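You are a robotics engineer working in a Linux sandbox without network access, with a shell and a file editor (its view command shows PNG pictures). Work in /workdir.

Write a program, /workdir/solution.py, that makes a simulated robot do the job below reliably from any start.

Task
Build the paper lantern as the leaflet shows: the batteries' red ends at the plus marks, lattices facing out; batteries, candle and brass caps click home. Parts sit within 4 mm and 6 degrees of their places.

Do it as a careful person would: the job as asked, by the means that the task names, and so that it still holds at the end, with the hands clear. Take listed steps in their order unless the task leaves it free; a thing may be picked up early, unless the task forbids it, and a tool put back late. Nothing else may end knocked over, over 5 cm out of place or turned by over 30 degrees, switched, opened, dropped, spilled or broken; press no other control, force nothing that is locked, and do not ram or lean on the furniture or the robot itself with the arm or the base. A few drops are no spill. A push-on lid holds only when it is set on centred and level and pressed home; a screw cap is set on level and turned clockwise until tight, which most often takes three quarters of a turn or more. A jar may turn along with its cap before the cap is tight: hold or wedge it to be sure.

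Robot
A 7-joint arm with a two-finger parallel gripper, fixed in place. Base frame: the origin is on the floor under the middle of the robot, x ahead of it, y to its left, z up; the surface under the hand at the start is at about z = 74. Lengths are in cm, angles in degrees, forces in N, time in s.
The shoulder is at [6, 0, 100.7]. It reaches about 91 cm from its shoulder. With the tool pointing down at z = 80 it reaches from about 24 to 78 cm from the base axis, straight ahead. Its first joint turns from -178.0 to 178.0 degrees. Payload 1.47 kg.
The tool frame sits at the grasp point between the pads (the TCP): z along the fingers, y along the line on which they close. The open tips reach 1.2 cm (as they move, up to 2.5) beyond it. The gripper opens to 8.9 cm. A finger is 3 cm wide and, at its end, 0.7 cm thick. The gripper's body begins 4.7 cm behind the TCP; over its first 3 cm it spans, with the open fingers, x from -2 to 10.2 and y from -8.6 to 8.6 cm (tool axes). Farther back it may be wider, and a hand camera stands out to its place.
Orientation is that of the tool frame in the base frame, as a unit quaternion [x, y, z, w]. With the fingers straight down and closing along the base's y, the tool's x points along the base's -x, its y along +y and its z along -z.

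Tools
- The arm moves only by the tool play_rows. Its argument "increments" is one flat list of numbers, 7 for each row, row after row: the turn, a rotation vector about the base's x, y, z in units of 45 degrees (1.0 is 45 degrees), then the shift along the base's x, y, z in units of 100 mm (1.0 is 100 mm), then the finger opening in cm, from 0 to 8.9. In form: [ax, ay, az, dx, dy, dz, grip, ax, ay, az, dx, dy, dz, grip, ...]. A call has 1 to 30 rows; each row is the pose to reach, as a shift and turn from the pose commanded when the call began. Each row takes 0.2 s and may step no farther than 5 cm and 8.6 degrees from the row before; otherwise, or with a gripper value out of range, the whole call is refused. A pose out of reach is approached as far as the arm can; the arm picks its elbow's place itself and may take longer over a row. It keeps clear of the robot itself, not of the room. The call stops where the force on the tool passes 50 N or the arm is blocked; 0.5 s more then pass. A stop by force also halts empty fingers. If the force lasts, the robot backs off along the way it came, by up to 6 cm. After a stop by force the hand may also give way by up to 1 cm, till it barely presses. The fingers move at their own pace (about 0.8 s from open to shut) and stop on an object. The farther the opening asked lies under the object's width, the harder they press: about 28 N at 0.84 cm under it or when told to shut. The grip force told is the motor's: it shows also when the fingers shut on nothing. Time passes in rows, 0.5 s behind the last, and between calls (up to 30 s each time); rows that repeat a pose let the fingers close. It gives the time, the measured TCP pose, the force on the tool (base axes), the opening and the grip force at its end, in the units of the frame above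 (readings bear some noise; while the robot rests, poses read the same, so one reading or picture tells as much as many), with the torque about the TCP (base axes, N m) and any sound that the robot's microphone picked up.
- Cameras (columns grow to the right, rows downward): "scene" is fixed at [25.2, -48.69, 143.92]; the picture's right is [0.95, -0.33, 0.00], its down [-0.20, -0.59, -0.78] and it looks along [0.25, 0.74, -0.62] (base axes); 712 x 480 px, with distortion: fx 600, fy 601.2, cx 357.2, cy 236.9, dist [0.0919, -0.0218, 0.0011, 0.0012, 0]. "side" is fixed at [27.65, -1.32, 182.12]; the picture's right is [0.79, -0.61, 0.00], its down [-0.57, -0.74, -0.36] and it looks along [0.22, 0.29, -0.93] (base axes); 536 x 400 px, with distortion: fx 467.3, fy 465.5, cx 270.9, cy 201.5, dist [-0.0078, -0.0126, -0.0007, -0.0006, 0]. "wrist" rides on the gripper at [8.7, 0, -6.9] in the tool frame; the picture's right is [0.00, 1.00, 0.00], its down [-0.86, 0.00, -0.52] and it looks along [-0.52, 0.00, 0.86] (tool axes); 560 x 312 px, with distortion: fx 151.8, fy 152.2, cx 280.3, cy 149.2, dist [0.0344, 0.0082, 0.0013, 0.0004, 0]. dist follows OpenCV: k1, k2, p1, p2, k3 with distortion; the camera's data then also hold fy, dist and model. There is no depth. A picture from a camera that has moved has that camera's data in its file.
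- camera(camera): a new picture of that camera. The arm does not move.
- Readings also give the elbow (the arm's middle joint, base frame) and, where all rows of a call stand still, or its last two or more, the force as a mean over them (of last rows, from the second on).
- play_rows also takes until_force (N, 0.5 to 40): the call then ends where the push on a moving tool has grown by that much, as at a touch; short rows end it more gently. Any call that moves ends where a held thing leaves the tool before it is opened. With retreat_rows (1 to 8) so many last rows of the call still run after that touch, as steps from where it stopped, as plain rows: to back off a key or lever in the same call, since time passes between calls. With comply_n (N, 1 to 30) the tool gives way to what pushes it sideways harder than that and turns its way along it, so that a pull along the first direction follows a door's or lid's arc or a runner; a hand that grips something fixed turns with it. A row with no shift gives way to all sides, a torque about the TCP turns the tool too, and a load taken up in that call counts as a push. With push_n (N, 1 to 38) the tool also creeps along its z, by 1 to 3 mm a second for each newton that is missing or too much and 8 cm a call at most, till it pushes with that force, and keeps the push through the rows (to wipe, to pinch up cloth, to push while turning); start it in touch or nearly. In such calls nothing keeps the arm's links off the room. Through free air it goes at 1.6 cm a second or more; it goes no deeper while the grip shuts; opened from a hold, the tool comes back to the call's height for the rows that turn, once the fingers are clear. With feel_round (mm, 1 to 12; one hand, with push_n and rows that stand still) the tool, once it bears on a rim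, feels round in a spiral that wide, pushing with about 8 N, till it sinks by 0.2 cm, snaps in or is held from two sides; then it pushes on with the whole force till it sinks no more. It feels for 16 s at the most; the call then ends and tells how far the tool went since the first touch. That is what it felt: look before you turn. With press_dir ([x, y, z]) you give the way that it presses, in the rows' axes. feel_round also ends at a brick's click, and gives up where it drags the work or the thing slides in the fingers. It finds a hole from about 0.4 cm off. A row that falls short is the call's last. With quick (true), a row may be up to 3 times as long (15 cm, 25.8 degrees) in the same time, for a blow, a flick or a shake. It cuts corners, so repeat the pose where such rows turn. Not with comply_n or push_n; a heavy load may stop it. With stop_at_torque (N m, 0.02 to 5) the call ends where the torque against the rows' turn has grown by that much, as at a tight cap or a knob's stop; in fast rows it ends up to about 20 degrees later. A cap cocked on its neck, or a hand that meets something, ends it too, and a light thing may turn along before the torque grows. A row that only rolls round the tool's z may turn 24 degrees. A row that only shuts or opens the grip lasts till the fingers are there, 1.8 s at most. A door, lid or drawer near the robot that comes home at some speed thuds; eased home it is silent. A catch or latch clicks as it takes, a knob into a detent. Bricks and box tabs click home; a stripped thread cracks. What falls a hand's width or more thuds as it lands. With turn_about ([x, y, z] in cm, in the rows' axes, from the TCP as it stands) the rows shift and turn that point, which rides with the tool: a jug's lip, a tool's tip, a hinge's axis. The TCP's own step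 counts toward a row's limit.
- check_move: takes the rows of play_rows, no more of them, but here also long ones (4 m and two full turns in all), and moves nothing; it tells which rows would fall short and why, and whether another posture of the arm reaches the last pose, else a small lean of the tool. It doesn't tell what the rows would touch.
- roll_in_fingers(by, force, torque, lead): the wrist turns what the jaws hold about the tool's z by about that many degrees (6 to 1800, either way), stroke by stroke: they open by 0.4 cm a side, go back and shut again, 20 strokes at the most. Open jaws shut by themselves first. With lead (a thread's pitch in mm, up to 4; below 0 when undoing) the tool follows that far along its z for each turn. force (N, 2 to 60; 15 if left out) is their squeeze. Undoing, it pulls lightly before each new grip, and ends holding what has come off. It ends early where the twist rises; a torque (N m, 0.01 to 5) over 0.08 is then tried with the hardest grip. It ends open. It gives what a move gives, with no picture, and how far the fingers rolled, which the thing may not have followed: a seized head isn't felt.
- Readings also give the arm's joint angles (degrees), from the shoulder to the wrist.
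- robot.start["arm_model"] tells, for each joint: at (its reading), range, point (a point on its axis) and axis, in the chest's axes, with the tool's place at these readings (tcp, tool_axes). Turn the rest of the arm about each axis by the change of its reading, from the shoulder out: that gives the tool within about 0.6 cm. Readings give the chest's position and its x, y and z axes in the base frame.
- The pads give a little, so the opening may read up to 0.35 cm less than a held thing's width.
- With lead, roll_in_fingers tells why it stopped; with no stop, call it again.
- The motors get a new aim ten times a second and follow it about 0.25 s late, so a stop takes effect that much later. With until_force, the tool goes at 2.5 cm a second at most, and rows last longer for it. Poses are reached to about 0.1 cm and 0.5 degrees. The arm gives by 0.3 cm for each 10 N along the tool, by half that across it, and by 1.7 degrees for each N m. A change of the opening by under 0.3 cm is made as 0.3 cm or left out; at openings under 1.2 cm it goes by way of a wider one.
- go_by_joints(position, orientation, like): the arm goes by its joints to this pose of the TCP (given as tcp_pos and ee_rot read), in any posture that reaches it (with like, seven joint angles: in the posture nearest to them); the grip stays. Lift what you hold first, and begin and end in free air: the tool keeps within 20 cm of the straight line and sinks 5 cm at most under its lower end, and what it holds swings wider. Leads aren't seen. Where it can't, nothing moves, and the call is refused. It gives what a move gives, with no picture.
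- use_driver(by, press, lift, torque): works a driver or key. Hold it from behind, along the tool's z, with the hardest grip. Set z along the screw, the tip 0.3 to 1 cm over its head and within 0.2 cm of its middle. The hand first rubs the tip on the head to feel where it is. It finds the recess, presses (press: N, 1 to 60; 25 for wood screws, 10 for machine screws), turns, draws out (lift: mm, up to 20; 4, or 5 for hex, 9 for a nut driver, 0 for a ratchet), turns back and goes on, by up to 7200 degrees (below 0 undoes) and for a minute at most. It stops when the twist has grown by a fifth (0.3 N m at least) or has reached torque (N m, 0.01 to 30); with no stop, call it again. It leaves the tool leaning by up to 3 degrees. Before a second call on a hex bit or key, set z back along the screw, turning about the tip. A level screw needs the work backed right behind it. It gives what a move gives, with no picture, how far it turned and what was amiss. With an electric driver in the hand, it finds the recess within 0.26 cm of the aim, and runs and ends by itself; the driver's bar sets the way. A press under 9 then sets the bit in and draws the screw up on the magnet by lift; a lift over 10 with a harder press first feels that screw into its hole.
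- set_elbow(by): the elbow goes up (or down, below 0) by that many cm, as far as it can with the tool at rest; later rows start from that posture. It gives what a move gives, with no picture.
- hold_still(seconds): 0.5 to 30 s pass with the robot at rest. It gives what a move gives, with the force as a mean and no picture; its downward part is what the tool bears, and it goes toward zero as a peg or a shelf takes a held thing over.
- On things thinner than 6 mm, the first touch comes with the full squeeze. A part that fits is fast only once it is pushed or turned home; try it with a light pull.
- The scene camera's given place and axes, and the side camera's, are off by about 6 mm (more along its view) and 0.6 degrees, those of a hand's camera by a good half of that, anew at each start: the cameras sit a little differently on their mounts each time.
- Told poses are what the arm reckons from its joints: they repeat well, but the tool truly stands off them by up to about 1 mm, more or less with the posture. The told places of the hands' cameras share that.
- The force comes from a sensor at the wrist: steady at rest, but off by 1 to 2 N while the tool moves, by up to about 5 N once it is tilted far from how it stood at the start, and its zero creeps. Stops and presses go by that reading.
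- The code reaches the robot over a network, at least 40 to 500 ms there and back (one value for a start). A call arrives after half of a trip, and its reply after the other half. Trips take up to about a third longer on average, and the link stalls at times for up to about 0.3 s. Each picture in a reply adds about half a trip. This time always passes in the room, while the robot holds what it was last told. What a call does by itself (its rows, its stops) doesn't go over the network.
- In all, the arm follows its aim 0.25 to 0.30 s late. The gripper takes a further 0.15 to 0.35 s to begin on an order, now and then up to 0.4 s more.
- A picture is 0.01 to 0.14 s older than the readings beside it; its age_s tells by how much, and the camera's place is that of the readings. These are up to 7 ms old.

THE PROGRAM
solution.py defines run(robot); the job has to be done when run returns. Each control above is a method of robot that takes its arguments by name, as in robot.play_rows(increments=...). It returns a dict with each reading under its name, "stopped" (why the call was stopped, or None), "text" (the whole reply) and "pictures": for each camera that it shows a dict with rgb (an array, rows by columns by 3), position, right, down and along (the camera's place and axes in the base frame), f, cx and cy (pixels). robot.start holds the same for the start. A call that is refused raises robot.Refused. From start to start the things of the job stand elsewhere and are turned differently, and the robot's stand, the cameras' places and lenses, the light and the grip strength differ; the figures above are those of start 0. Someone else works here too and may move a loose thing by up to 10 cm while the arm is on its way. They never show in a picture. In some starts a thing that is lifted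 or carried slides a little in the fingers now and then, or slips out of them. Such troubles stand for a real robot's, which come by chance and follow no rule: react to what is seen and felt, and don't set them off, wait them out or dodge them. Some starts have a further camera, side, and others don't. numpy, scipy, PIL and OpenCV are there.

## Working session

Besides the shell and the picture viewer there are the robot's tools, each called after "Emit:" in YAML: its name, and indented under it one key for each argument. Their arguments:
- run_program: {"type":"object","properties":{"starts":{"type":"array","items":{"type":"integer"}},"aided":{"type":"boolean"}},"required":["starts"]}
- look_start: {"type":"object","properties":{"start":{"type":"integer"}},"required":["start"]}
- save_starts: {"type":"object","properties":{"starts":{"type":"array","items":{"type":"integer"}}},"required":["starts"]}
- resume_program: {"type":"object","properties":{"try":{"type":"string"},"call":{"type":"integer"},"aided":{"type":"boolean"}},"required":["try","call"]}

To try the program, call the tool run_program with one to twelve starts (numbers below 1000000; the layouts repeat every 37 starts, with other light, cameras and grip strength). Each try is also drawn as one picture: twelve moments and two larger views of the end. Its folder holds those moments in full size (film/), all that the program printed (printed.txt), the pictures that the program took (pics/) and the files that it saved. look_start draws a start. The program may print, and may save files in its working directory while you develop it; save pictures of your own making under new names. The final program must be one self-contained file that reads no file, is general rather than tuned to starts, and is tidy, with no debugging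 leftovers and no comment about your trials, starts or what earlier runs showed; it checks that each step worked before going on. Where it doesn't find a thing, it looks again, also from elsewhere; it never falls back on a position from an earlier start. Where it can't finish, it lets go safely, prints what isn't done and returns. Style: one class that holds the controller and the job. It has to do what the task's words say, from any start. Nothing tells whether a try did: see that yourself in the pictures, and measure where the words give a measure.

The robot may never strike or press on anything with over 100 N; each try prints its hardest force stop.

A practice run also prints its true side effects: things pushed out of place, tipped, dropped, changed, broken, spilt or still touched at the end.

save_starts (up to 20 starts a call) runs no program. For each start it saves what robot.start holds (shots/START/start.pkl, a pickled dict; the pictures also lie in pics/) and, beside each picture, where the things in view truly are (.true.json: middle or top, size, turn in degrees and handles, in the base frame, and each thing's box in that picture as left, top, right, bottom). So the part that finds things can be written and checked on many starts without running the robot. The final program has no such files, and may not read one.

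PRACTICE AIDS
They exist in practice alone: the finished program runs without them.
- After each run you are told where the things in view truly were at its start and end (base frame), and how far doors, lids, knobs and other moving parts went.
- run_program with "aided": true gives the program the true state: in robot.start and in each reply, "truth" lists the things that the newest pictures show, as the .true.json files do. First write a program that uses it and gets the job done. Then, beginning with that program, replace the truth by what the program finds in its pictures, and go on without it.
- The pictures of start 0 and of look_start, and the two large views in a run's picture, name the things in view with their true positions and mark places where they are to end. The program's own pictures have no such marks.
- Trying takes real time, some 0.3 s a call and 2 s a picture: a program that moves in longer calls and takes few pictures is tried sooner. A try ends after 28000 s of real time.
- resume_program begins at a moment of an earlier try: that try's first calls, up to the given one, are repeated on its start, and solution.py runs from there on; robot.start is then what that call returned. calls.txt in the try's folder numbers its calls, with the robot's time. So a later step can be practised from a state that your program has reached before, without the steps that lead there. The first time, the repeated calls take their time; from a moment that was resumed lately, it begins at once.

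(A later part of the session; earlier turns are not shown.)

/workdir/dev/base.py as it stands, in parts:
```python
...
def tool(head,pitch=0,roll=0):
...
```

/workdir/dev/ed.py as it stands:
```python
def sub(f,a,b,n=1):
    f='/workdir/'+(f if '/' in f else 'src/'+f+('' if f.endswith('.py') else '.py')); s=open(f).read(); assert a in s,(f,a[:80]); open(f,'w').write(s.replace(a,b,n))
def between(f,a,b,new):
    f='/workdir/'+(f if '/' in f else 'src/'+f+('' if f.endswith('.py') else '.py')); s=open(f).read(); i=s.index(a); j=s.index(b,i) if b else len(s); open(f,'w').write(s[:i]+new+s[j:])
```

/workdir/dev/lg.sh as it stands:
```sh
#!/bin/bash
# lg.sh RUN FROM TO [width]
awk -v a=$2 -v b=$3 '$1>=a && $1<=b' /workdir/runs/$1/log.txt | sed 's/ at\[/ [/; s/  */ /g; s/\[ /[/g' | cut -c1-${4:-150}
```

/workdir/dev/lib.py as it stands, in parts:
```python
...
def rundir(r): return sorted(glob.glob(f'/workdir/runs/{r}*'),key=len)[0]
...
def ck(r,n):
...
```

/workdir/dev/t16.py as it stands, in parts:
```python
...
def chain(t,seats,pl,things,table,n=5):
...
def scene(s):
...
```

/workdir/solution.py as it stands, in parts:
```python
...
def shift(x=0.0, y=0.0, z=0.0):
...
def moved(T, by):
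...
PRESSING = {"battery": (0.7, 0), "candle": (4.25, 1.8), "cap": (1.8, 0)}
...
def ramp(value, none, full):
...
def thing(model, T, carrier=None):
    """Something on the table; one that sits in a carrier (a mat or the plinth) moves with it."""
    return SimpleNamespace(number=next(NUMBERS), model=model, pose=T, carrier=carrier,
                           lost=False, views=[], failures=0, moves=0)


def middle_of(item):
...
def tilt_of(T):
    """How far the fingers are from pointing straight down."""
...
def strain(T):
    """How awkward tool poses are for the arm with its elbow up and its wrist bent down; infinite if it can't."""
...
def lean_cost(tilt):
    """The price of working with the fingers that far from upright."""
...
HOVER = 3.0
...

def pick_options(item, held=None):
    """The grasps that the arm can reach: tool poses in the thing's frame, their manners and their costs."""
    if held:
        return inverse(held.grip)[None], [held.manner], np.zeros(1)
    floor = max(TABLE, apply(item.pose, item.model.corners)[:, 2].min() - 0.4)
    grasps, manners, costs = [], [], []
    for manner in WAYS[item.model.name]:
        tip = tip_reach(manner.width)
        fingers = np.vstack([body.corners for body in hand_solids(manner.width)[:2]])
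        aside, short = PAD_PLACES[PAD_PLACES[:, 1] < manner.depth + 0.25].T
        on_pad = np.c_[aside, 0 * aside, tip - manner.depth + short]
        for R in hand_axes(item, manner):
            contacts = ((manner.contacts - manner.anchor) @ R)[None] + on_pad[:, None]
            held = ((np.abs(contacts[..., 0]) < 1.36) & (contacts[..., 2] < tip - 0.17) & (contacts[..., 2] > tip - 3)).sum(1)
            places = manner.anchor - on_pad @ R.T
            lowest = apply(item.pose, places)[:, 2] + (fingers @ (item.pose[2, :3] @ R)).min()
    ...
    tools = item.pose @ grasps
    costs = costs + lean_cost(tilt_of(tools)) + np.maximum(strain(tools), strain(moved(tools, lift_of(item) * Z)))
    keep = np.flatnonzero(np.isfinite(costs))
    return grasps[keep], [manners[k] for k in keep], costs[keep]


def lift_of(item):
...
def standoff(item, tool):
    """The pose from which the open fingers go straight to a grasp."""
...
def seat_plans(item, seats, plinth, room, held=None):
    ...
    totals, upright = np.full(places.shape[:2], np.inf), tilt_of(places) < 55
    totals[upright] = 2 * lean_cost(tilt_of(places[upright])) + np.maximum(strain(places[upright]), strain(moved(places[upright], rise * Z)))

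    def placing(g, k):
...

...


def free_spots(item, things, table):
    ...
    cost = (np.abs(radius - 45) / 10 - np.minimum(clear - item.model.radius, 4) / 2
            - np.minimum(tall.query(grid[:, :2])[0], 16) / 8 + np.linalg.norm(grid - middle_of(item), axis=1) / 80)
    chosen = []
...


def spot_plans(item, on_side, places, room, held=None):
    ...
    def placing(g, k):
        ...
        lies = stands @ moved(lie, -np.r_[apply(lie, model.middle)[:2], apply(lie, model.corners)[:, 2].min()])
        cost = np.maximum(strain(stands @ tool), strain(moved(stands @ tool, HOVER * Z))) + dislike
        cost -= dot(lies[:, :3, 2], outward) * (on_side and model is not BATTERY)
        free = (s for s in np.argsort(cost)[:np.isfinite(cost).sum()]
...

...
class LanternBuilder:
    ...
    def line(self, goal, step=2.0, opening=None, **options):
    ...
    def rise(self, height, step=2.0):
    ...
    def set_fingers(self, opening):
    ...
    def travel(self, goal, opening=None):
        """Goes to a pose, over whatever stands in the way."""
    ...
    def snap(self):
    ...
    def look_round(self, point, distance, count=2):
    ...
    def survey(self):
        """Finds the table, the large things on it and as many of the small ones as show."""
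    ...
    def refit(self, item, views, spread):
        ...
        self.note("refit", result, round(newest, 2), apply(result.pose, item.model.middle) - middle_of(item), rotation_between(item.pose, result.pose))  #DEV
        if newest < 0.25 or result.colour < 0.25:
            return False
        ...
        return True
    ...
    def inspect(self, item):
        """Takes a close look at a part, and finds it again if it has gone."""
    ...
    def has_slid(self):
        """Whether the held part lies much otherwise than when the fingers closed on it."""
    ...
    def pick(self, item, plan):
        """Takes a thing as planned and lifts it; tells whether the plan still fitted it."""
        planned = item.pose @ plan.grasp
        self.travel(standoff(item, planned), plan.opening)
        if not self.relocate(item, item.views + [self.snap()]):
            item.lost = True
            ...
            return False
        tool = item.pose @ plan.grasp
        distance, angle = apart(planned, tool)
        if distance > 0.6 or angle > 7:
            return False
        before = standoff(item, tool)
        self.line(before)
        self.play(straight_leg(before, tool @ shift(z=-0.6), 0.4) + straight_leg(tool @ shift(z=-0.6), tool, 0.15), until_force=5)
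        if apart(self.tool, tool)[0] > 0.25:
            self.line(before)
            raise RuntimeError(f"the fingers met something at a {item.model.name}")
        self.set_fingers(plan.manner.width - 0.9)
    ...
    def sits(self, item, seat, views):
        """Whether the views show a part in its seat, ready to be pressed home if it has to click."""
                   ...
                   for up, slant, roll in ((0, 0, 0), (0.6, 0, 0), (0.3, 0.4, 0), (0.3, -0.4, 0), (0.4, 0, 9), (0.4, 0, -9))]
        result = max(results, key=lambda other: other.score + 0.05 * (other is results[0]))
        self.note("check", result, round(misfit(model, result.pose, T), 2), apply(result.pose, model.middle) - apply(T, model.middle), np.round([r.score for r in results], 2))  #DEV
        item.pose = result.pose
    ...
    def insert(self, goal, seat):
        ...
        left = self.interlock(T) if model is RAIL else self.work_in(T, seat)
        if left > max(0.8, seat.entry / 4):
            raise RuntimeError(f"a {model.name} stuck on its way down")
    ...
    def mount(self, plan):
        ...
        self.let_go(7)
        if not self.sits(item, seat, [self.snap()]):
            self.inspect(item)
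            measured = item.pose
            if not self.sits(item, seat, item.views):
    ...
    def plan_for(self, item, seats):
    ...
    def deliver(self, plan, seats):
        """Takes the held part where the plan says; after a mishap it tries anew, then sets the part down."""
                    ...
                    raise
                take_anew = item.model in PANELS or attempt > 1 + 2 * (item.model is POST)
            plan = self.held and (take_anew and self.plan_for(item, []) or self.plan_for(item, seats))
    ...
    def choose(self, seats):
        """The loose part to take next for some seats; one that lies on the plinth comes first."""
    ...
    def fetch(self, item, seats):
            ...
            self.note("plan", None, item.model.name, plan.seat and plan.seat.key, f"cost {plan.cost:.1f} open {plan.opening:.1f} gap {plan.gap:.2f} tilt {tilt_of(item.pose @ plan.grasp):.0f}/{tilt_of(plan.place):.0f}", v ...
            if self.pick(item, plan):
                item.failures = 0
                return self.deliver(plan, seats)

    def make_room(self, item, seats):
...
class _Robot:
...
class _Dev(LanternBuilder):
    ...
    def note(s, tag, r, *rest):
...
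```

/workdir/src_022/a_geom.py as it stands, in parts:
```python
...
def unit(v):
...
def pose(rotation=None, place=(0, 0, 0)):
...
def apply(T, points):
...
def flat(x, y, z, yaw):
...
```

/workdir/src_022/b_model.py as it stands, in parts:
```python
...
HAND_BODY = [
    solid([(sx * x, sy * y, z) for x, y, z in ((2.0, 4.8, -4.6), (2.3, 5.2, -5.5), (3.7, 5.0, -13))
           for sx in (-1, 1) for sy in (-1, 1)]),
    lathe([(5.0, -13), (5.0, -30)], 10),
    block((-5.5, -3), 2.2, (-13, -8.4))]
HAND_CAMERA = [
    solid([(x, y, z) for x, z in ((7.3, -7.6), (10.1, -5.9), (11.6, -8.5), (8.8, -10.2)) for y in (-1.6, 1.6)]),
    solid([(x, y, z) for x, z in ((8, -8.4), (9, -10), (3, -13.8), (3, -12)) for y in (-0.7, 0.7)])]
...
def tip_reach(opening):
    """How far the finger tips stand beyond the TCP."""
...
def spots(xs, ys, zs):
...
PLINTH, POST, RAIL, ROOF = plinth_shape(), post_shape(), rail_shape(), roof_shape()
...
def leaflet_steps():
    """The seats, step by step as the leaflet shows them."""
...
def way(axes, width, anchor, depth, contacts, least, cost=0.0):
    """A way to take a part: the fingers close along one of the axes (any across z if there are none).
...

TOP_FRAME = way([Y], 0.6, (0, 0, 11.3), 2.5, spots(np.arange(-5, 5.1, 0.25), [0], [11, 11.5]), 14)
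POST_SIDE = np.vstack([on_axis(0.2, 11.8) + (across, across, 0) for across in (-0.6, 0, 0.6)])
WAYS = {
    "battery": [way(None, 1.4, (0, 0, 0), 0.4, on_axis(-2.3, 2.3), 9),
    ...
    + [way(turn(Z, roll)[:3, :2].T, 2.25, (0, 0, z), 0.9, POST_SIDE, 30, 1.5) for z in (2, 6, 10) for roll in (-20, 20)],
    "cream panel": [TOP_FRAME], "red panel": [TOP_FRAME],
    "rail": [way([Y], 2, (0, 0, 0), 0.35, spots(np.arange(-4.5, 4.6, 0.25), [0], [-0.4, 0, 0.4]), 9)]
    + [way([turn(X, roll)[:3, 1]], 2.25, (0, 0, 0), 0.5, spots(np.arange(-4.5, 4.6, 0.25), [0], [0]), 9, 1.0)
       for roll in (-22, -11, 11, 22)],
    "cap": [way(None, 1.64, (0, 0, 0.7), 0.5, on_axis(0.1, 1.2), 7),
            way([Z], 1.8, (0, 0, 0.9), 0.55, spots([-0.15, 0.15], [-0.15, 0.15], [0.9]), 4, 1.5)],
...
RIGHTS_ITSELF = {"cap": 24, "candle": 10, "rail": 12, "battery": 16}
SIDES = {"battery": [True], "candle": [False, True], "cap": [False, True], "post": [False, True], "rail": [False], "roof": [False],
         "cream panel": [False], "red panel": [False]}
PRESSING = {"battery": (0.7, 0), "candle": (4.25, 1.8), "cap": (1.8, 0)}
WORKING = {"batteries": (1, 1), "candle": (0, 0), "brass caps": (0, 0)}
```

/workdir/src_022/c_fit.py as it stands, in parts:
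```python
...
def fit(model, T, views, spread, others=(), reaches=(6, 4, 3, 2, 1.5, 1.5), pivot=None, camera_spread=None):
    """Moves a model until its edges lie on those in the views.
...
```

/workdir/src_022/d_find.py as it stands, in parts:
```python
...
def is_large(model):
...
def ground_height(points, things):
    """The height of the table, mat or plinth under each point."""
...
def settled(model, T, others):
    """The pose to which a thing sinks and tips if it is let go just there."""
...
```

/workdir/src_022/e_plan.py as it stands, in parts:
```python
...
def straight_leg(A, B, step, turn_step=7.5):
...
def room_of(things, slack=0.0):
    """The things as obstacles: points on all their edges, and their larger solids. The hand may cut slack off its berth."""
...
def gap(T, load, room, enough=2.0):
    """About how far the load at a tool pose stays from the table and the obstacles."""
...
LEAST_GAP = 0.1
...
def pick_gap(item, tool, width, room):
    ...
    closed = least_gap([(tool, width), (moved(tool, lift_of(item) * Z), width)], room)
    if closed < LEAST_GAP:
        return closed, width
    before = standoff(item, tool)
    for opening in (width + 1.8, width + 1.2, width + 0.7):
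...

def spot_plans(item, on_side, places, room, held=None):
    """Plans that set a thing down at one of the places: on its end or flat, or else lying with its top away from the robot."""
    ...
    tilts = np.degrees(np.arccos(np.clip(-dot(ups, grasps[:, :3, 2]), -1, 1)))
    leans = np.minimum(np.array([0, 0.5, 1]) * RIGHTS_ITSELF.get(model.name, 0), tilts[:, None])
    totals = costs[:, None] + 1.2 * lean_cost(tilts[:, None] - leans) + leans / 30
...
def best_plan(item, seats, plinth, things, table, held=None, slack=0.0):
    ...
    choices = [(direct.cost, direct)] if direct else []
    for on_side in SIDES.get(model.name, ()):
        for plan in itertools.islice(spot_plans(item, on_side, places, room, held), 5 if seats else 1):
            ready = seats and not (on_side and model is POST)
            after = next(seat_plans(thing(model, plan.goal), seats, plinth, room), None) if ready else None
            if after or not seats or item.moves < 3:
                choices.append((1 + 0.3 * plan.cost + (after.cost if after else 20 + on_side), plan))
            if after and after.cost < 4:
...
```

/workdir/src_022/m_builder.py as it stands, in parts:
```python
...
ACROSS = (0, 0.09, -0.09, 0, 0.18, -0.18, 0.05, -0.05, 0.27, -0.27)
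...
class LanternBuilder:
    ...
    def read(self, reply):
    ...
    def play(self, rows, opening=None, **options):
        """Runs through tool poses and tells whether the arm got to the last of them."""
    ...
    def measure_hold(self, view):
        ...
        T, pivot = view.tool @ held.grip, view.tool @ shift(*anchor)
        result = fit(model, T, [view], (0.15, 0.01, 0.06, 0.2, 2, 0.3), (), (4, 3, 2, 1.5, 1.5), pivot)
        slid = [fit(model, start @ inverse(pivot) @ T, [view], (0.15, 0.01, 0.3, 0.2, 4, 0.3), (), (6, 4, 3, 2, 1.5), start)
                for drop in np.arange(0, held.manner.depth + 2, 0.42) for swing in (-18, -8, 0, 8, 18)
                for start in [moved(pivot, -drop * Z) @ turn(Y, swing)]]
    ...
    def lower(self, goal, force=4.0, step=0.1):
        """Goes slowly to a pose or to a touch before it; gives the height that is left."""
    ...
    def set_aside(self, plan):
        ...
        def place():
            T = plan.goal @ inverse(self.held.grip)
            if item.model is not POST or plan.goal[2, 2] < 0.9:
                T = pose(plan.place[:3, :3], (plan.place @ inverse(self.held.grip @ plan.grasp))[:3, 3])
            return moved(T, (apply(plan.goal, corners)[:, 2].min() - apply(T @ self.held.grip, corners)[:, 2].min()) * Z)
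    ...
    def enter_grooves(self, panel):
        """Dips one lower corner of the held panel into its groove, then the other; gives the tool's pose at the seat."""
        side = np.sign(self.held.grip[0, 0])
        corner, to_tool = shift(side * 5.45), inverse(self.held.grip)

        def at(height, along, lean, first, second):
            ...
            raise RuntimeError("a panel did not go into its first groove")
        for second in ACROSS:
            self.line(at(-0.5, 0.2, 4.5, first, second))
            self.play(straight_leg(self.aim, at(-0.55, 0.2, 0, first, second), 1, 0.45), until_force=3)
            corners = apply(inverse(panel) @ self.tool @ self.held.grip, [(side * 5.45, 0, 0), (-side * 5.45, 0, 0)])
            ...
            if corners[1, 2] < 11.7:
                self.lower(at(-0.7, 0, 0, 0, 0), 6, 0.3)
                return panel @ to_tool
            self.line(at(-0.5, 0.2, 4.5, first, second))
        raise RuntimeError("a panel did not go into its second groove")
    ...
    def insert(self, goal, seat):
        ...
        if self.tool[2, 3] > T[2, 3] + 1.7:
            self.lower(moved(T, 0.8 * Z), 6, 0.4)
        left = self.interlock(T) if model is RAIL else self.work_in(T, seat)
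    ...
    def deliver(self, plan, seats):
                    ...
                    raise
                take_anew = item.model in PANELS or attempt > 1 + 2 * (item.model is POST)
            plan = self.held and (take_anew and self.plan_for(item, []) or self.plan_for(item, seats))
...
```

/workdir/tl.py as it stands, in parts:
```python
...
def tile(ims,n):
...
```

```bash
cd /workdir && grep -h " check #.* cap " runs/02[12]*/log.txt | sed 's/at\[[^]]*\]//; s/.*cap //' | awk '{print}' | python3 -c "
import sys,re,numpy as np
for l in sys.stdin:
    m=re.findall(r'\[([^]]*)\]',l); s=np.array(m[-1].split(),float)
    if s[0]<s[1:].max()-0.01 or s[0]<.4: print(l.strip())
"; dev/lg.sh 022_start1 494 530 200 | grep -E "check|locate|found|probe|lowered"; sed -n '117,120p' runs/022_start9/calls.log | cut -c1-400
cat > dev/t30.py <<'E'
exec(open('/workdir/dev/lib.py').read())
for s in (1,3,5,8,10,12,14):
    d=rundir(f'022_start{s}'); n=min(int(f.split('_')[-1][:-4]) for f in glob.glob(d+'/ck_*'))
    b=ck(f'022_start{s}',n); print(s,n,np.round(cv2.boxPoints(cv2.minAreaRect(b.table))).astype(int).tolist(), [(t.model.name[-6:],np.round(t.pose[:2,3]).tolist()) for t in b.things if is_large(t.model)])
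E
python dev/t30.py
```

```text
s0.64 c1.00 n46  0.7 [ 0.29 -0.14  0.24] [0.55 0.25 0.19 0.64 0.47 0.35]
s0.57 c1.00 n46  0.72 [ 0.31 -0.15  0.23] [0.47 0.22 0.24 0.57 0.37 0.35]
s0.70 c0.99 n48  0.03 [ 0.   -0.02  0.02] [0.7  0.73 0.57 0.67 0.49 0.63]
s0.48 c1.00 n48  0.05 [ 0.05 -0.02 -0.01] [0.48 0.33 0.51 0.36 0.28 0.24]
s0.50 c0.75 n50  0.8 [-0.35 -0.21  0.28] [0.41 0.49 0.49 0.5  0.16 0.26]
s0.65 c0.99 n54  0.04 [-0.02 -0.02  0.02] [0.65 0.27 0.35 0.7  0.44 0.5 ]
s0.85 c1.00 n51  0.05 [-0.03 -0.    0.03] [0.85 0.88 0.5  0.67 0.71 0.66]
s0.69 c0.99 n51  0.05 [-0.04  0.02  0.02] [0.69 0.71 0.48 0.6  0.35 0.59]
s0.84 c1.00 n50  0.58 [0.19 0.08 0.54] [0.77 0.84 0.33 0.58 0.7  0.69]
s0.87 c1.00 n51  0.58 [0.18 0.17 0.52] [0.8  0.87 0.31 0.64 0.78 0.66]
s0.82 c0.99 n49  0.04 [ 0.   -0.02  0.03] [0.82 0.85 0.32 0.67 0.7  0.69]
s0.53 c1.00 n52  0.64 [ 0.28 -0.07  0.21] [0.44 0.39 0.41 0.53 0.45 0.37]
s0.49 c1.00 n51  0.03 [-0.01  0.02  0.01] [0.49 0.42 0.52 0.36 0.45 0.45]
s0.55 c1.00 n50  0.58 [0.19 0.16 0.37] [0.49 0.26 0.31 0.49 0.55 0.27]
s0.60 c1.00 n52  0.06 [-0.   -0.06  0.01] [0.6  0.36 0.34 0.65 0.53 0.31]
494 1012s locate #161 cap s0.74 c1.00 n116 [8.63 68.56 74.9 ] new 0.69 alone 0.72 0.2 up 1.00 [-0.02 -0.01 0. ]
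496 1015s locate #162 cap s0.71 c1.00 n175 [8.65 68.55 74.9 ] new 0.68 alone 0.67 0.2 up 1.00 [0.01 -0.01 0. ]
505 1033s probe [0 0] -0.01 [0.16 0.06 0.46] [0.06 0.04 -0.01] [-0.2 -0.5 -0.4]
506 1035s lowered 0.18 [-0.1 -0.6 0. ]
509 1038s check #167 cap s0.50 c0.75 n50 [29.76 32.17 91.38] 0.8 [-0.35 -0.21 0.28] [0.41 0.49 0.49 0.5 0.16 0.26]
513 1043s locate #168 cap s0.54 c1.00 n61 [30.28 32.41 90.1 ] new 0.34 alone 0.80 6.5 up 0.95 [0.52 0.24 -1.29]
117 232.6 play_rows 10r g4.8  [65.2, -12.14, 82.63] F [0.4, -1.7, -0.6] T [0.24, 0.09, -0.08] w 4.75 0.1 [-14, 74, 1, 22, 5, 110, -23] out of reach, approached as far as the arm can: row 9 (row 9: the arm is stretched; short by 1.3 cm and 0.0 degrees)
118 234.5 play_rows 5r g4.8  [63.72, -11.87, 86.63] F [0.6, -1.1, -0.2] T [0.15, 0.1, -0.04] w 4.75 0.0 [-15, 58, 3, 44, 3, 104, -23] 
119 235.5 go_by_joints  {'position': [63.7305784121767, -11.8386692892538, 86.63], 'like': [-11.588841380430235, 58.4, 0.0, 43.6, 0.0, 103.9, -21.732412845757676], 'orientation': [0.9692840418424877, 0.08602520907993189, -0.19905833263844688, -0.11603400294502425]} [63.7, -11.87, 86.58] F [0.7, -1.2, -0.3] T [0.17, 0.1, -0.04] w 4.75 0.0 [-15, 58, 3, 44, 3, 104, -23] 
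120 237.1 play_rows 5r g4.8  [65.22, -12.18, 82.5] F [0.6, -1.5, -1.0] T [0.22, 0.13, -0.06] w 4.75 0.0 [-15, 73, 3, 24, 3, 109, -23] out of reach, approached as far as the arm can: row 4 (row 4: the arm is stretched; short by 1.2 cm and 0.0 degrees)
1 25 [[-18, 68], [74, -23], [123, 26], [31, 118]] [(' posts', [62.0, 14.0]), ('panels', [21.0, 58.0]), ('eaflet', [70.0, 46.0]), ('plinth', [38.0, 31.0])]
3 29 [[-22, 43], [85, -32], [130, 31], [23, 107]] [(' posts', [74.0, 6.0]), ('panels', [27.0, 52.0]), ('eaflet', [67.0, 53.0]), ('plinth', [53.0, 28.0])]
5 27 [[25, 51], [25, -65], [108, -65], [108, 51]] [(' posts', [45.0, -40.0]), ('panels', [46.0, 14.0]), ('eaflet', [74.0, -20.0]), ('plinth', [44.0, -14.0])]
8 28 [[20, 56], [20, -65], [106, -65], [106, 56]] [(' posts', [42.0, -38.0]), ('panels', [40.0, 22.0]), ('eaflet', [70.0, -1.0]), ('plinth', [41.0, -12.0])]
10 28 [[24, 67], [26, -63], [108, -62], [107, 68]] [(' posts', [47.0, -28.0]), ('panels', [46.0, 30.0]), ('eaflet', [74.0, -4.0]), ('plinth', [47.0, -1.0])]
12 39 [[-26, 76], [70, -20], [119, 28], [23, 125]] [(' posts', [63.0, 19.0]), ('panels', [14.0, 65.0]), ('eaflet', [63.0, 51.0]), ('plinth', [42.0, 44.0])]
14 25 [[26, -58], [106, -58], [106, 71], [26, 71]] [(' posts', [46.0, -24.0]), ('panels', [46.0, 36.0]), ('eaflet', [74.0, 7.0]), ('plinth', [48.0, 5.0])]
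```

```bash
cd /workdir && cat > dev/p23.py <<'E'
exec(open('/workdir/dev/ed.py').read())
sub('d_find','lost=False, views=[], failures=0, moves=0)','lost=False, views=[], shunned=[], failures=0, moves=0)')
sub('e_plan','''def pick_options(item, held=None):''','''def distrust(item, tools):
    """The price of tool poses like those at which the thing has given trouble."""
    return sum(3 * ramp(np.linalg.norm((tools - T)[..., :3, :] * (8, 8, 8, 1), axis=(-2, -1)), 6, 2) for T in item.shunned)


def pick_options(item, held=None):''')
sub('e_plan','''    costs = costs + lean_cost(tilt_of(tools)) + np.maximum(strain(tools), strain(moved(tools, lift_of(item) * Z)))
''','''    strains = [strain(T) for T in (tools, tools @ shift(z=-6), moved(tools, (lift_of(item) + 1.5) * Z))]
    costs = costs + lean_cost(tilt_of(tools)) + np.max(strains, axis=0) + distrust(item, tools)
''')
sub('e_plan','''    totals[upright] = 2 * lean_cost(tilt_of(places[upright])) + np.maximum(strain(places[upright]), strain(moved(places[upright], rise * Z)))
''','''    tools = places[upright]
    totals[upright] = 2 * lean_cost(tilt_of(tools)) + np.maximum(strain(tools), strain(moved(tools, rise * Z))) + distrust(item, tools)
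''')
sub('e_plan','''strain(moved(stands @ tool, HOVER * Z))) + dislike
''','''strain(moved(stands @ tool, HOVER * Z))) + distrust(item, stands @ tool) + dislike
''')
sub('e_plan','np.linalg.norm(grid - middle_of(item), axis=1) / 80)','np.linalg.norm(grid - middle_of(item), axis=1) / 35)')
sub('m_builder','''        planned = item.pose @ plan.grasp
        self.travel(standoff(item, planned), plan.opening)
''','''        planned = item.pose @ plan.grasp
        self.travel(standoff(item, planned), plan.opening)
''')
sub('m_builder','''            if self.pick(item, plan):
                item.failures = 0
                return self.deliver(plan, seats)
''','''            tool = item.pose @ plan.grasp
            try:
                taken = self.pick(item, plan)
            except RuntimeError:
                item.shunned.append(tool)
                raise
            if taken:
                item.failures = 0
                return self.deliver(plan, seats)
''')
sub('m_builder','''                take_anew = item.model in PANELS or attempt''','''                item.shunned += [plan.place] * (not self.has_slid())
                take_anew = item.model in PANELS or attempt''')
sub('m_builder','if newest < 0.25 or result.colour < 0.25:','if newest < 0.25 or newest < 0.55 and result.colour < 0.25:')
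sub('m_builder','if left > max(0.8, seat.entry / 4):','if left > 0.8:')
sub('m_builder','''        result = max(results, key=lambda other: other.score + 0.05 * (other is results[0]))
        self.note("check"''','''        benefit = 0.18 if model.name in PRESSING else 0.05
        result = max(results, key=lambda other: other.score + benefit * (other is results[0]))
        self.note("check"''')
sub('m_builder','''        if not self.sits(item, seat, [self.snap()]):
            self.inspect(item)
''','''        if not self.sits(item, seat, [self.snap()]) and not self.sits(item, seat, self.look_round(middle_of(item), 18 + item.model.radius)):
            self.inspect(item)
''')
E
python dev/p23.py && python build.py && dev/lg.sh 022_start14 400 414 200; grep -h "lowered" runs/02[12]*/log.txt | wc -l
cat > dev/exp_deep.py <<'E'

def run(robot):
    b = _Dev(_Robot(robot, 0)); b.k = b.shown = 0; b.base = 0; b.log = open('log.txt', 'w', buffering=1); b.fits = open('fits.pkl', 'wb')
    b.survey()
    seats = b.steps[3][1]; item = b.choose(seats); b.inspect(item)
    plan = b.plan_for(item, seats); tool = item.pose @ plan.grasp
    b.travel(standoff(item, tool), 2.4)
    for extra in (0, 0.7, 1.3, 2.0, 2.8):
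        b.line(tool @ shift(z=extra), 0.3, until_force=4); f = b.force.copy()
        b.set_fingers(0); print(extra, 'z', b.tool[2, 3], f, 'opening', b.opening, b.reply['finger_force'], b.force, b.reply['ft_torque'])
        b.set_fingers(2.4)
    b.line(tool @ shift(z=0.7), 0.3); b.set_fingers(0); b.rise(3.7, 0.8); b.snap(); b.rise(-3.7, 0.3); b.set_fingers(2.4); b.rise(10)
E
cat dev/exp_deep.py >> solution.py
```

```text
2143 lines
403 805s pressed True -0.01 [-0.8 0.4 23.4] 0.0
404 807s --- brass caps cpu 56
408 814s locate #145 cap s0.40 c1.00 n133 [28.25 43.07 74.31] new 0.38 alone 0.39 0.6 up -0.00 [-0.28 -0.28 -0.52]
408 814s TROUBLE there is no way to take a cap
408 814s --- brass caps cpu 58
412 820s locate #146 cap s0.83 c1.00 n116 [39.7 37.72 75.71] new 0.83 alone 0.85 0.2 up 1.00 [-0. 0.04 0.01]
412 820s plan cap ('brass caps', 0) cost 1.1 open 3.4 gap 0.20 tilt 0/0 [0. 0. 2.7 178.46 23.49 0. ]
414 823s locate #147 cap s0.82 c1.00 n176 [39.72 37.69 75.71] new 0.83 alone 0.87 0.3 up 1.00 [0.01 -0.02 -0. ]
448
```

Emit:
run_program:
  starts: [8]
  aided: true

```text
start 8: the program ran to its end; ended at 127 s after 53 calls; force stops 0; side effects: none; picture: runs/023_start8/film.png
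truly, at the start (base frame, cm): lantern plinth middle [40.7, -11.5, 76.0], turned 102.0 degrees; grooved post middle [47.9, -28.2, 83.0], turned -87.0 degrees; grooved post middle [48.3, -34.7, 83.0], turned -87.0 degrees; grooved post middle [48.6, -41.2, 83.0], turned -87.0 degrees; grooved post middle [48.9, -47.6, 83.0], turned -87.0 degrees; cream lattice panel middle [40.3, 29.4, 80.7], turned -87.0 degrees; red lattice panel middle [41.0, 15.1, 80.7], turned -87.0 degrees; cream lattice panel middle [47.3, 29.8, 80.7], turned -87.0 degrees; red lattice panel middle [48.0, 15.4, 80.7], turned -87.0 degrees; top rail middle [27.7, -26.1, 75.4], turned 96.0 degrees; top rail middle [32.8, -33.3, 75.4], turned -87.0 degrees; top rail middle [37.8, -33.0, 75.4], turned -87.0 degrees; top rail middle [42.7, -32.7, 75.4], turned -87.0 degrees; lantern roof middle [32.8, 7.0, 77.1], turned -170.0 degrees; lantern battery middle [41.4, -53.9, 75.2], turned 74.0 degrees; lantern battery middle [24.6, -39.8, 75.2], turned -159.0 degrees
truly, at the end (base frame, cm): lantern plinth middle [40.7, -11.5, 76.0], turned 102.0 degrees; grooved post middle [47.9, -28.2, 83.0], turned -87.0 degrees; grooved post middle [48.3, -34.7, 83.0], turned -87.0 degrees; grooved post middle [48.6, -41.2, 83.0], turned -87.0 degrees; grooved post middle [48.9, -47.6, 83.0], turned -87.0 degrees; cream lattice panel middle [40.3, 29.4, 80.7], turned -87.0 degrees; red lattice panel middle [41.0, 15.1, 80.7], turned -87.0 degrees; cream lattice panel middle [47.2, 29.8, 80.7], turned -87.0 degrees; red lattice panel middle [48.0, 15.4, 80.7], turned -87.0 degrees; top rail middle [27.7, -26.1, 75.4], turned 96.0 degrees; top rail middle [32.8, -33.3, 75.4], turned -87.0 degrees; top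 rail middle [37.8, -33.0, 75.4], turned -87.0 degrees; top rail middle [42.7, -32.7, 75.4], turned -87.0 degrees; lantern roof middle [32.8, 7.0, 77.1], turned -170.0 degrees; lantern battery middle [41.4, -53.9, 75.2], turned 74.0 degrees; lantern battery middle [24.6, -39.8, 75.2], turned -159.0 degrees
0 z 86.11 [ 0.2  0.2 -0.5] opening 0.6 26.8 [ 0.1  0.1 -0.5] [-0.01, 0.04, 0.02]
0.7 z 85.35 [-0.1  0.1 -0.3] opening 0.6 27.2 [ 0.   0.  -0.2] [0.02, -0.04, 0.01]
1.3 z 84.79 [ 0.   0.  -0.5] opening 0.6 27.1 [ 0.1  0.2 -0.5] [-0.06, 0.01, 0.02]
2.0 z 84.04 [ 0.2  0.2 -0.8] opening 0.6 27.2 [ 0.   0.2 -0.7] [-0.04, 0.03, 0.01]
2.8 z 83.22 [ 0.1  0.  -0.5] opening 0.6 27.3 [ 0.   0.  -0.6] [0.01, 0.03, 0.03]
```

```bash
cd /workdir && cat > dev/p24.py <<'E'
exec(open('/workdir/dev/ed.py').read())
sub('b_model','TOP_FRAME = way([Y], 0.6, (0, 0, 11.3), 2.5, spots(np.arange(-5, 5.1, 0.25), [0], [11, 11.5]), 14)','FROM_TOP = way([Y], 0.6, (0, 0, 9.8), 2.5, spots(np.arange(-5, 5.1, 0.25), [0], [9.5, 10, 11.5]), 14)')
sub('b_model','"cream panel": [TOP_FRAME], "red panel": [TOP_FRAME],','"cream panel": [FROM_TOP], "red panel": [FROM_TOP],')
sub('m_builder','''        result = fit(model, T, [view], (0.15, 0.01, 0.06''','''        depth = tip_reach(self.opening) - apply(held.grip, held.manner.contacts)[:, 2].min()
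        result = fit(model, T, [view], (0.15, 0.01, 0.06''')
sub('m_builder','np.arange(0, held.manner.depth + 2, 0.42)','np.arange(0, np.clip(depth, 0, 4) + 0.5, 0.42)')
E
python dev/p24.py; dev/lg.sh 022_start5 268 425 170 | grep -E "check|corner|lowered|hold.*panel|plan " | tail -32; tail -1 runs/022_start5/truth.log | cut -c1-10; awk '$1>=415' runs/022_start5/truth.log | head -1 | cut -c1-900
```

```text
294 583s check #92 cream panel s0.85 c0.99 n165 [49.85 -13.43 82.66] err[0.05 0.07 -0.04] yaw0 t0 0.09 [0.02 -0.02 -0.04] [0.85 0.75 0.76 0.83 0.25 0.39]
296 586s plan cream panel ('cream panels', 1) cost 1.4 open 2.4 gap 0.60 tilt 1/0 [0. 0. 11.27 0. 180. 0. ]
304 601s hold #95 cream panel s0.83 c0.91 n240 [47.05 21.5 84.38] err[0.05 0. -0.02] yaw0 t0 [0.02 0.01 -0.12] | alt 0.84 n240 [-0.01 0.07 -0.07] 0.61
306 606s hold #96 cream panel s0.61 c1.00 n243 [37.82 -14.13 97.66] err[0.02 -0.13 0.36] yaw-0 t0 [0.01 0.02 -0.91] | alt 0.68 n235 [-0.06 0.69 1.9 ] 0.61
308 611s corner A 0 0.03 [-5.34 -0.01 11.54 5.53 -0.02 12.37] [-0.3 0.7 -0.2] [-0.11, -0.06, 0.02]
310 615s corner B 0 [-5.57 0.02 11.35 5.33 0.01 11.39] [-0.1 0.7 0.1] [-0.14, -0.03, 0.01] False
313 624s lowered 0.39 [-0.8 0.7 0.8]
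315 628s lowered 0.38 [-0.4 -0.2 0.9]
317 633s lowered 0.37 [-0.1 0.6 0.7]
319 638s lowered 0.35 [-0.4 1.1 0.3]
321 643s lowered 0.34 [-0.7 0.9 0.5]
324 646s check #99 cream panel s0.82 c1.00 n167 [37.85 -13.96 82.67] err[0.05 -0.06 -0.03] yaw1 t0 0.12 [-0.03 0.04 -0.03] [0.82 0.75 0.77 0.8 0.24 0.23]
327 650s plan red panel ('red panels', 0) cost 1.0 open 2.4 gap 0.60 tilt 0/0 [0. 0. 11.27 0. 180. 0. ]
334 660s hold #102 red panel s0.82 c0.92 n247 [53.6 6.84 84.41] err[-0. -0.06 0.01] yaw0 t0 [-0.03 0. -0.08] | alt 0.82 n245 [0.03 0.01 -0.33] 0.61
336 665s hold #103 red panel s0.87 c1.00 n246 [43.58 -7.81 97.63] err[-0.02 -0.01 0.03] yaw0 t0 [0.01 0. -0.28] | alt 0.87 n246 [0.01 0. -0.3 ] 0.61
338 670s corner A 0 -0.05 [-5.41 0.08 11.47 5.46 0.06 12.28] [-0.6 1.4 -0.5] [-0.22, -0.1, 0.04]
340 674s corner B 0 [-5.7 0.09 11.38 5.2 0.07 11.38] [-0.4 1.1 -0.3] [-0.18, -0.07, 0.02] False
343 682s lowered 1.93 [0.9 1. 0. ]
345 687s lowered 1.85 [0.7 0.4 -0.3]
347 692s lowered 1.85 [0.4 0.9 -0.2]
349 696s lowered 1.85 [0.6 1.1 0.2]
351 701s lowered 1.81 [0.1 1.6 -0.2]
354 705s check #106 red panel s0.67 c1.00 n163 [44.27 -7.69 82.72] err[0.57 0.01 -1.78] yaw0 t1 0.13 [0. -0.02 0.02] [0.67 0.71 0.69 0.69 0.32 0.23]
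356 708s plan red panel ('red panels', 1) cost 1.2 open 2.4 gap 0.60 tilt 0/0 [0. 0. 11.27 180. -0. 0. ]
364 721s hold #109 red panel s0.83 c1.00 n243 [46.46 7.17 84.42] err[0.06 -0.03 0.02] yaw0 t0 [-0.06 0.01 -0.37] | alt 0.83 n243 [-0.07 0.01 -0.39] 0.61
366 727s hold #110 red panel s0.81 c1.00 n244 [44.62 -19.66 97.69] err[-0.08 -0.06 -0.01] yaw0 t0 [-0.05 -0.01 0.15] | alt 0.81 n244 [-0.05 -0.02 0.21] 0.61
368 731s hold #112 red panel s0.86 c1.00 n244 [44.13 -19.76 97.64] err[-0.07 -0.06 0.04] yaw0 t0 [-0. -0. 0.] | alt 0.86 n244 [-0. -0. 0.02] 0.61
370 738s corner A 0 -0.04 [5.31 0. 11.47 -5.56 0.05 12.31] [-0.4 0.9 0.2] [-0.16, -0.08, 0.02]
372 741s corner B 0 [5.61 0.03 11.47 -5.29 0.06 11.5 ] [-0.1 1.1 -0.1] [-0.18, -0.04, 0.01] False
375 751s lowered 0.01 [-1.2 1.6 0.4]
378 754s check #115 red panel s0.86 c1.00 n161 [44.12 -19.74 82.69] err[0.02 -0.04 -0.01] yaw0 t0 0.09 [0.01 -0.04 -0.01] [0.86 0.83 0.86 0.84 0.29 0.25]
382 761s plan rail ('lower rails', 1) cost 0.9 open 3.8 gap 0.60 tilt 0/0 [0. 0. 2.15 0. 180. 0. ]
3371 [["la
445 [["lantern plinth", [43.8, -13.7, 76.0], 93.0, 0], ["grooved post", [37.8, -19.9, 83.1], 3.0, 2], ["grooved post", [37.2, -8.0, 83.1], -88.0, 3], ["grooved post", [50.3, -19.4, 83.1], 93.0, 2], ["grooved post", [50.0, -7.1, 83.1], -177.0, 4], ["cream lattice panel", [37.5, -13.9, 82.7], -87.0, 3], ["red lattice panel", [44.1, -19.7, 82.7], 2.0, 0], ["cream lattice panel", [50.1, -13.4, 82.7], 92.0, 3], ["red lattice panel", [43.7, -7.5, 84.3], -175.0, 3], ["top rail", [37.8, -14.0, 94.8], -88.0, 0], ["top rail", [35.9, -34.9, 75.4], -91.0, 0], ["top rail", [40.9, -35.0, 75.4], -91.0, 180], ["top rail", [45.9, -35.1, 75.4], -91.0, 180], ["lantern roof", [33.7, 7.5, 77.1], -178.0, 0], ["lantern battery", [40.4, -13.9, 77.9], 93.0, 5],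 ["lantern battery", [47.2, -13.6, 77.9], 93.0, 16]]
```

```bash
cd /workdir && awk '$1>=330' runs/022_start5/truth.log | head -3 | cut -c1-620; sed -n '337,344p' runs/022_start5/calls.log | cut -c1-200; python3 - <<'E'
import glob,re,numpy as np,json
rows=[]
for d in sorted(glob.glob('/workdir/runs/02[12]_start*')):
    for l in open(d+'/log.txt'):
        if ' corner B ' in l:
            m=re.findall(r'\[([^]]*)\]',l); c=np.array(m[0].split(),float); rows.append((abs(c[3]),c[5],float(l.split()[4]),l.split()[-1]))
a=np.array([r[:3] for r in rows]); print(len(a),np.percentile(a[:,0],[0,10,50,90,100]),(a[:,1]>11.7).sum(), np.unique(a[:,2],return_counts=True))
n=[float(l.split()[4]) for d in glob.glob('/workdir/runs/02[12]_start*') for l in open(d+'/log.txt') if ' corner A ' in l]; print(np.unique(n,return_counts=True))
E
```

```text
334 [["lantern plinth", [43.8, -13.7, 76.0], 93.0, 0], ["grooved post", [38.1, -19.9, 83.0], 1.0, 0], ["grooved post", [37.5, -7.9, 83.0], -88.0, 0], ["grooved post", [50.1, -19.4, 83.0], 93.0, 0], ["grooved post", [49.6, -7.4, 83.0], -178.0, 0], ["cream lattice panel", [37.8, -13.9, 82.7], -87.0, 0], ["red lattice panel", [46.6, 7.1, 80.7], -92.0, 0], ["cream lattice panel", [49.8, -13.5, 82.7], 93.0, 0], ["red lattice panel", [53.6, 6.9, 84.4], -92.0, 0], ["top rail", [29.7, -34.8, 75.4], -95.0, 0], ["top rail", [35.9, -34.9, 75.4], -91.0, 0], ["top rail", [40.9, -35.0, 75.4], -91.0, 180], ["top rail", [45.9, -
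336 [["lantern plinth", [43.8, -13.7, 76.0], 93.0, 0], ["grooved post", [38.1, -19.9, 83.0], 1.0, 0], ["grooved post", [37.5, -7.9, 83.0], -88.0, 0], ["grooved post", [50.1, -19.4, 83.0], 93.0, 0], ["grooved post", [49.6, -7.4, 83.0], -178.0, 0], ["cream lattice panel", [37.8, -13.9, 82.7], -87.0, 0], ["red lattice panel", [46.6, 7.1, 80.7], -92.0, 0], ["cream lattice panel", [49.8, -13.5, 82.7], 93.0, 0], ["red lattice panel", [43.6, -7.8, 97.6], -177.0, 0], ["top rail", [29.7, -34.8, 75.4], -95.0, 0], ["top rail", [35.9, -34.9, 75.4], -91.0, 0], ["top rail", [40.9, -35.0, 75.4], -91.0, 180], ["top rail", [45.9,
354 [["lantern plinth", [43.8, -13.7, 76.0], 93.0, 0], ["grooved post", [37.8, -19.9, 83.1], 3.0, 2], ["grooved post", [37.2, -7.9, 83.1], -88.0, 3], ["grooved post", [50.4, -19.4, 83.1], 93.0, 2], ["grooved post", [50.0, -7.4, 83.1], -177.0, 3], ["cream lattice panel", [37.5, -13.9, 82.7], -87.0, 3], ["red lattice panel", [46.6, 7.1, 80.7], -92.0, 0], ["cream lattice panel", [50.1, -13.5, 82.7], 92.0, 3], ["red lattice panel", [43.7, -7.7, 84.5], -177.0, 1], ["top rail", [29.7, -34.8, 75.4], -95.0, 0], ["top rail", [35.9, -34.9, 75.4], -91.0, 0], ["top rail", [40.9, -35.0, 75.4], -91.0, 180], ["top rail", [45.9,
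337 667.5 play_rows 5r g0.0 {'until_force': 4} [44.27, -7.76, 100.72] F [-0.8, 1.2, -0.4] T [-0.2, -0.13, 0.03] w 0.61 27.3 [-23, -14, 11, 124, 2, 73, -16] 
338 670.4 play_rows 11r g0.0 {'until_force': 3} [44.3, -7.7, 99.89] F [-0.6, 1.4, -0.5] T [-0.22, -0.1, 0.04] w 0.61 27.2 [-23, -14, 11, 125, 2, 72, -16] 
339 671.2 play_rows 1r g0.0  [44.62, -7.66, 99.89] F [-0.4, 0.9, -0.3] T [-0.15, -0.06, 0.02] w 0.61 27.3 [-23, -13, 11, 124, 2, 72, -16] 
340 673.9 play_rows 10r g0.0 {'until_force': 3} [43.75, -7.76, 99.42] F [-0.4, 1.1, -0.3] T [-0.18, -0.07, 0.02] w 0.61 27.4 [-23, -18, 10, 130, 3, 67, -18] 
341 674.7 play_rows 1r g0.0 {'until_force': 6} [43.55, -7.74, 99.3] F [-0.6, 1.0, -0.6] T [-0.16, -0.12, 0.01] w 0.61 27.0 [-23, -18, 10, 131, 3, 67, -18] 
342 680.6 play_rows 27r g0.0 {'until_force': 6} [43.61, -7.74, 89.96] F [1.7, 0.6, -1.6] T [-0.18, -0.19, 0.02] w 0.61 27.2 [-22, -12, 10, 142, 3, 49, -17] stopped in row 26: the force on the tool cha
343 682.2 play_rows 23r g0.0 {'until_force': 4} [43.63, -7.75, 89.97] F [0.9, 1.0, 0.0] T [-0.17, -0.05, 0.01] w 0.61 26.8 [-22, -12, 10, 142, 3, 50, -17] stopped in row 5: the force on the tool chang
344 685.7 play_rows 14r g0.0  [43.64, -7.69, 89.93] F [2.4, 0.5, 1.5] T [-0.16, -0.15, 0.01] w 0.61 27.0 [-22, -12, 10, 141, 2, 50, -17] 
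58 [5.19  5.22  5.265 5.33  5.4  ] 0 (array([0.]), array([58]))
(array([0.  , 0.09]), array([58,  1]))
```

```bash
cd /workdir && cat > dev/p25.py <<'E'
exec(open('/workdir/dev/ed.py').read())
sub('m_builder','''                self.lower(at(-0.7, 0, 0, 0, 0), 6, 0.3)
                return panel @ to_tool
''','''                weave = [(0.3 * np.sin(a), -0.7 - a / 3.5) for a in np.linspace(0, 4 * np.pi, 17)]
                self.play([at(height, 0, 0, across, across) for across, height in weave], until_force=6)
                return panel @ to_tool
''')
sub('m_builder','''"""Dips one lower corner of the held panel into its groove, then the other; gives the tool's pose at the seat."""''','''"""Dips one lower corner of the held panel into its groove, then the other; gives the tool's pose at the seat.

        The panel then weaves on its way down, so that a post which it has only pushed aside falls back over it.
        """''')
sub('m_builder','''        for second in ACROSS:
            self.line(at(-0.5, 0.2, 4.5, first, second))
            self.play(straight_leg(self.aim, at(-0.55, 0.2, 0, first, second), 1, 0.45), until_force=3)''','''        for second, along in zip(ACROSS, itertools.cycle((0.15, 0.25, 0.25))):
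            self.line(at(-0.5, along, 4.5, first, second))
            self.play(straight_leg(self.aim, at(-0.55, along, 0, first, second), 1, 0.45), until_force=3)''')
sub('m_builder','''            self.line(at(-0.5, 0.2, 4.5, first, second))
        raise''','''            self.line(at(-0.5, along, 4.5, first, second))
        raise''')
sub('m_builder','self.lower(moved(T, 0.8 * Z), 6, 0.4)','self.lower(moved(T, 0.8 * Z), 5, 0.3)')
sub('m_builder','take_anew = item.model in PANELS or attempt > 1 + 2 * (item.model is POST)','take_anew = self.has_slid() or attempt > 0 if item.model in PANELS else attempt > 1 + 2 * (item.model is POST)')
between('b_model','SIDES = {','PRESSING =','''RESTS = {"battery": [None], "candle": [Z, None], "cap": [Z, None], "post": [Z, None], "rail": [Z, -Z, X, -X]}
''')
sub('b_model','''       for roll in (-22, -11, 11, 22)],''','''       for roll in (-22, -11, 11, 22)]
    + [way([axis], width, (0, 0, 0), depth, RAIL_SIDE, 4, 1.5) for axis, width, depth in ((Y, 2, 0.1), (Z, 1.2, 0.5))],''')
sub('b_model','''spots(np.arange(-4.5, 4.6, 0.25), [0], [-0.4, 0, 0.4]), 9)]''','''RAIL_SIDE, 9)]''')
sub('b_model','WAYS = {','''RAIL_SIDE = spots(np.arange(-4.5, 4.6, 0.25), [0], [-0.4, 0, 0.4])
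WAYS = {''')
between('e_plan','def spot_plans(','    tilts = ','''def spot_plans(item, up, places, room, held=None):
    """Plans that set a thing down at one of the places, with this axis of it up.

    Without an axis it is laid on its side, its top away from the robot.
    """
    grasps, manners, costs = pick_options(item, held)
    model, on_side = item.model, up is None
    ups = unit(-grasps[:, :3, 2] * (1, 1, 0)) if on_side else np.tile(up, (len(grasps), 1))
''')
sub('e_plan','''    leans = np.minimum(np.array([0, 0.5, 1]) * RIGHTS_ITSELF.get(model.name, 0), tilts[:, None])''','''    leans = np.minimum(np.array([0, 0.5, 1]) * RIGHTS_ITSELF.get(model.name, 0) * (on_side or not up[0]), tilts[:, None])''')
sub('e_plan','''    for on_side in SIDES.get(model.name, ()):
        for plan in itertools.islice(spot_plans(item, on_side, places, room, held), 5 if seats else 1):
            ready = seats and not (on_side and model is POST)''','''    for up in RESTS.get(model.name, [Z]):
        for plan in itertools.islice(spot_plans(item, up, places, room, held), 5 if seats else 1):
            ready = seats and not (up is None and model is POST)''')
sub('e_plan','(after.cost if after else 20 + on_side)','(after.cost if after else 20 + (up is None))')
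sub('e_plan','''    if closed < LEAST_GAP:
        return closed, width
''','''    if closed < LEAST_GAP or gap(tool, [(HAND_BODY + HAND_CAMERA, np.eye(4), 0)], room_of([item])) < LEAST_GAP:
        return 0, width
''')
sub('m_builder','''            if item.model is not POST or plan.goal[2, 2] < 0.9:
''','''            if np.ptp(apply(plan.goal, corners)[:, 2]) < 13:
''')
E
python dev/p25.py && python build.py && cat dev/t24.py | head -30
```

```text
2149 lines
exec(open('/workdir/dev/t16.py').read())
rng=np.random.default_rng(int(sys.argv[1]))
for s in map(int,sys.argv[2:]):
    things,table,pl=scene(s); steps=dict(leaflet_steps())
    for name in ('batteries','candle'):
        for t,seat in zip([t for t in things if t.model is steps[name][0].model],steps[name]): t.pose=pl.pose@seat.pose; t.carrier=pl
    posts=[t for t in things if t.model is POST]; home=posts[3].pose
    for t,seat in zip(posts[:3],steps['posts']): t.pose=pl.pose@seat.pose; t.carrier=pl
    t=posts[3]; t.carrier=None; oth=[o for o in things if o is not t]; n=0
    while n<5:
        a=rng.random(); p=home[:3,3]*a+pl.pose[:3,3]*(1-a)+rng.normal(size=3)*9
        T=flat(*p[:2],ground_height(p,oth)[0],rng.random()*360)@POST.lies[rng.integers(8)]
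        T=settled(POST,moved(T,1.5*Z),oth); t.pose=T; t.moves=0
        if cv2.pointPolygonTest(table,tuple(p[:2]),True)<3 or gap(T,[(POST.solids,np.eye(4),0)],room_of(oth))<-0.15: continue
        n+=1; print(s,f'up{T[2,2]:.2f}',chain(t,steps['posts'][3:],pl,things,table)[0],flush=True)
```

```bash
cd /workdir && cat dev/t16.py | head -40; cat > dev/t31.py <<'E'
exec(open('/workdir/dev/t16.py').read())
rng=np.random.default_rng(int(sys.argv[1]))
for s in map(int,sys.argv[2:]):
    things,table,pl=scene(s); steps=dict(leaflet_steps())
    for name in ('batteries','candle','posts','cream panels','red panels'):
        for t,seat in zip([t for t in things if t.model is steps[name][0].model],steps[name]): t.pose=pl.pose@seat.pose; t.carrier=pl
    t=[t for t in things if t.model is RAIL][0]; home=t.pose; oth=[o for o in things if o is not t]; n=0
    while n<4:
        a=rng.random(); p=home[:3,3]*a+pl.pose[:3,3]*(1-a)+rng.normal(size=3)*9
        roll=(90,180,270,180)[n]
        T=flat(*p[:2],ground_height(p,oth)[0],rng.random()*360)@RAIL.lies[roll//30]
        T=settled(RAIL,moved(T,1.5*Z),oth); t.pose=T; t.moves=0
        if cv2.pointPolygonTest(table,tuple(p[:2]),True)<3 or gap(T,[(RAIL.solids,np.eye(4),0)],room_of(oth))<-0.15: continue
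        n+=1; print(s,f'roll{roll}',np.round(T[:3,3]),chain(t,steps['lower rails'][1:],pl,things,table)[0],flush=True)
E
timeout 550 python dev/t31.py 1 2 4 7
```

```text
exec(open('/workdir/dev/lib.py').read())
import time
def chain(t,seats,pl,things,table,n=5):
    txt=f'{t.model.name[:4]} r{np.linalg.norm(middle_of(t)[:2]-SHOULDER[:2]):.0f}'
    for k in range(n):
        t0=time.time(); p=best_plan(t,seats,pl,things,table) or best_plan(t,seats,pl,things,table,None,.15)
        if p is None: return txt+f' NONE({time.time()-t0:.0f}s) at{t.pose[:3,3]} z{t.pose[:3,2]}',None
        txt+=f' {"seat" if p.seat else "stage"}{p.cost:.1f}'+(f'({tilt_of(t.pose@p.grasp):.0f}/{tilt_of(p.place):.0f})' if p.cost>3 else '')+(f'[{time.time()-t0:.0f}s]' if time.time()-t0>6 else '')
        if p.seat: return txt,p
        t.pose=p.goal; t.moves+=1
    return txt+' LOOP',None
def scene(s):
    things,table,out=_U(open(f'/workdir/runs/016_start{s}/collect.pkl','rb')).load()
    for t in things: t.moves=0
    for t,vs in out:
        if t.model in (BATTERY,CANDLE,CAP) and len(vs)>1:
            oth=[o for o in things if o is not t]; t.pose=identify(t.model,plan_under(t,oth),vs[:2],oth).pose
    return things,table,next(t for t in things if t.model is PLINTH)
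if sys.argv[0].endswith('t16.py'):
  for s in map(int,sys.argv[1:]):
    things,table,pl=scene(s); res=[]
    for name,seats in leaflet_steps():
        m=seats[0].model
        for t in [t for t in things if t.model is m and t.carrier is not pl and (m is not RAIL or t.pose[2,2]*seats[0].pose[2,2]>0)][:len(seats)]:
            txt,p=chain(t,seats,pl,things,table)
            if p is None or p.cost>3.5 or 'stage' in txt: res.append(txt)
            seat=p.seat if p else seats[0]; t.pose=pl.pose@seat.pose; t.carrier=pl; seats.remove(seat)
    print(s,'; '.join(res))Traceback (most recent call last):
  File "/workdir/dev/t31.py", line 14, in <module>
    n+=1; print(s,f'roll{roll}',np.round(T[:3,3]),chain(t,steps['lower rails'][1:],pl,things,table)[0],flush=True)
                                                  ~~~~~^^^^^^^^^^^^^^^^^^^^^^^^^^^^^^^^^^^^^^^^^^^^
  File "<string>", line 6, in chain
  File "/workdir/src/e_plan.py", line 383, in best_plan
    direct = next(seat_plans(item, seats, plinth, room, held), None) if seats and not fallen else None
                  ~~~~~~~~~~^^^^^^^^^^^^^^^^^^^^^^^^^^^^^^^^^
  File "/workdir/src/e_plan.py", line 294, in seat_plans
    grasps, manners, costs = pick_options(item, held)
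                             ~~~~~~~~~~~~^^^^^^^^^^^^
  File "/workdir/src/e_plan.py", line 223, in pick_options
    costs = costs + lean_cost(tilt_of(tools)) + np.max(strains, axis=0) + distrust(item, tools)
                                                                          ~~~~~~~~^^^^^^^^^^^^^
  File "/workdir/src/e_plan.py", line 197, in distrust
    return sum(3 * ramp(np.linalg.norm((tools - T)[..., :3, :] * (8, 8, 8, 1), axis=(-2, -1)), 6, 2) for T in item.shunned)
                                                                                                              ^^^^^^^^^^^^
AttributeError: 'types.SimpleNamespace' object has no attribute 'shunned'
```

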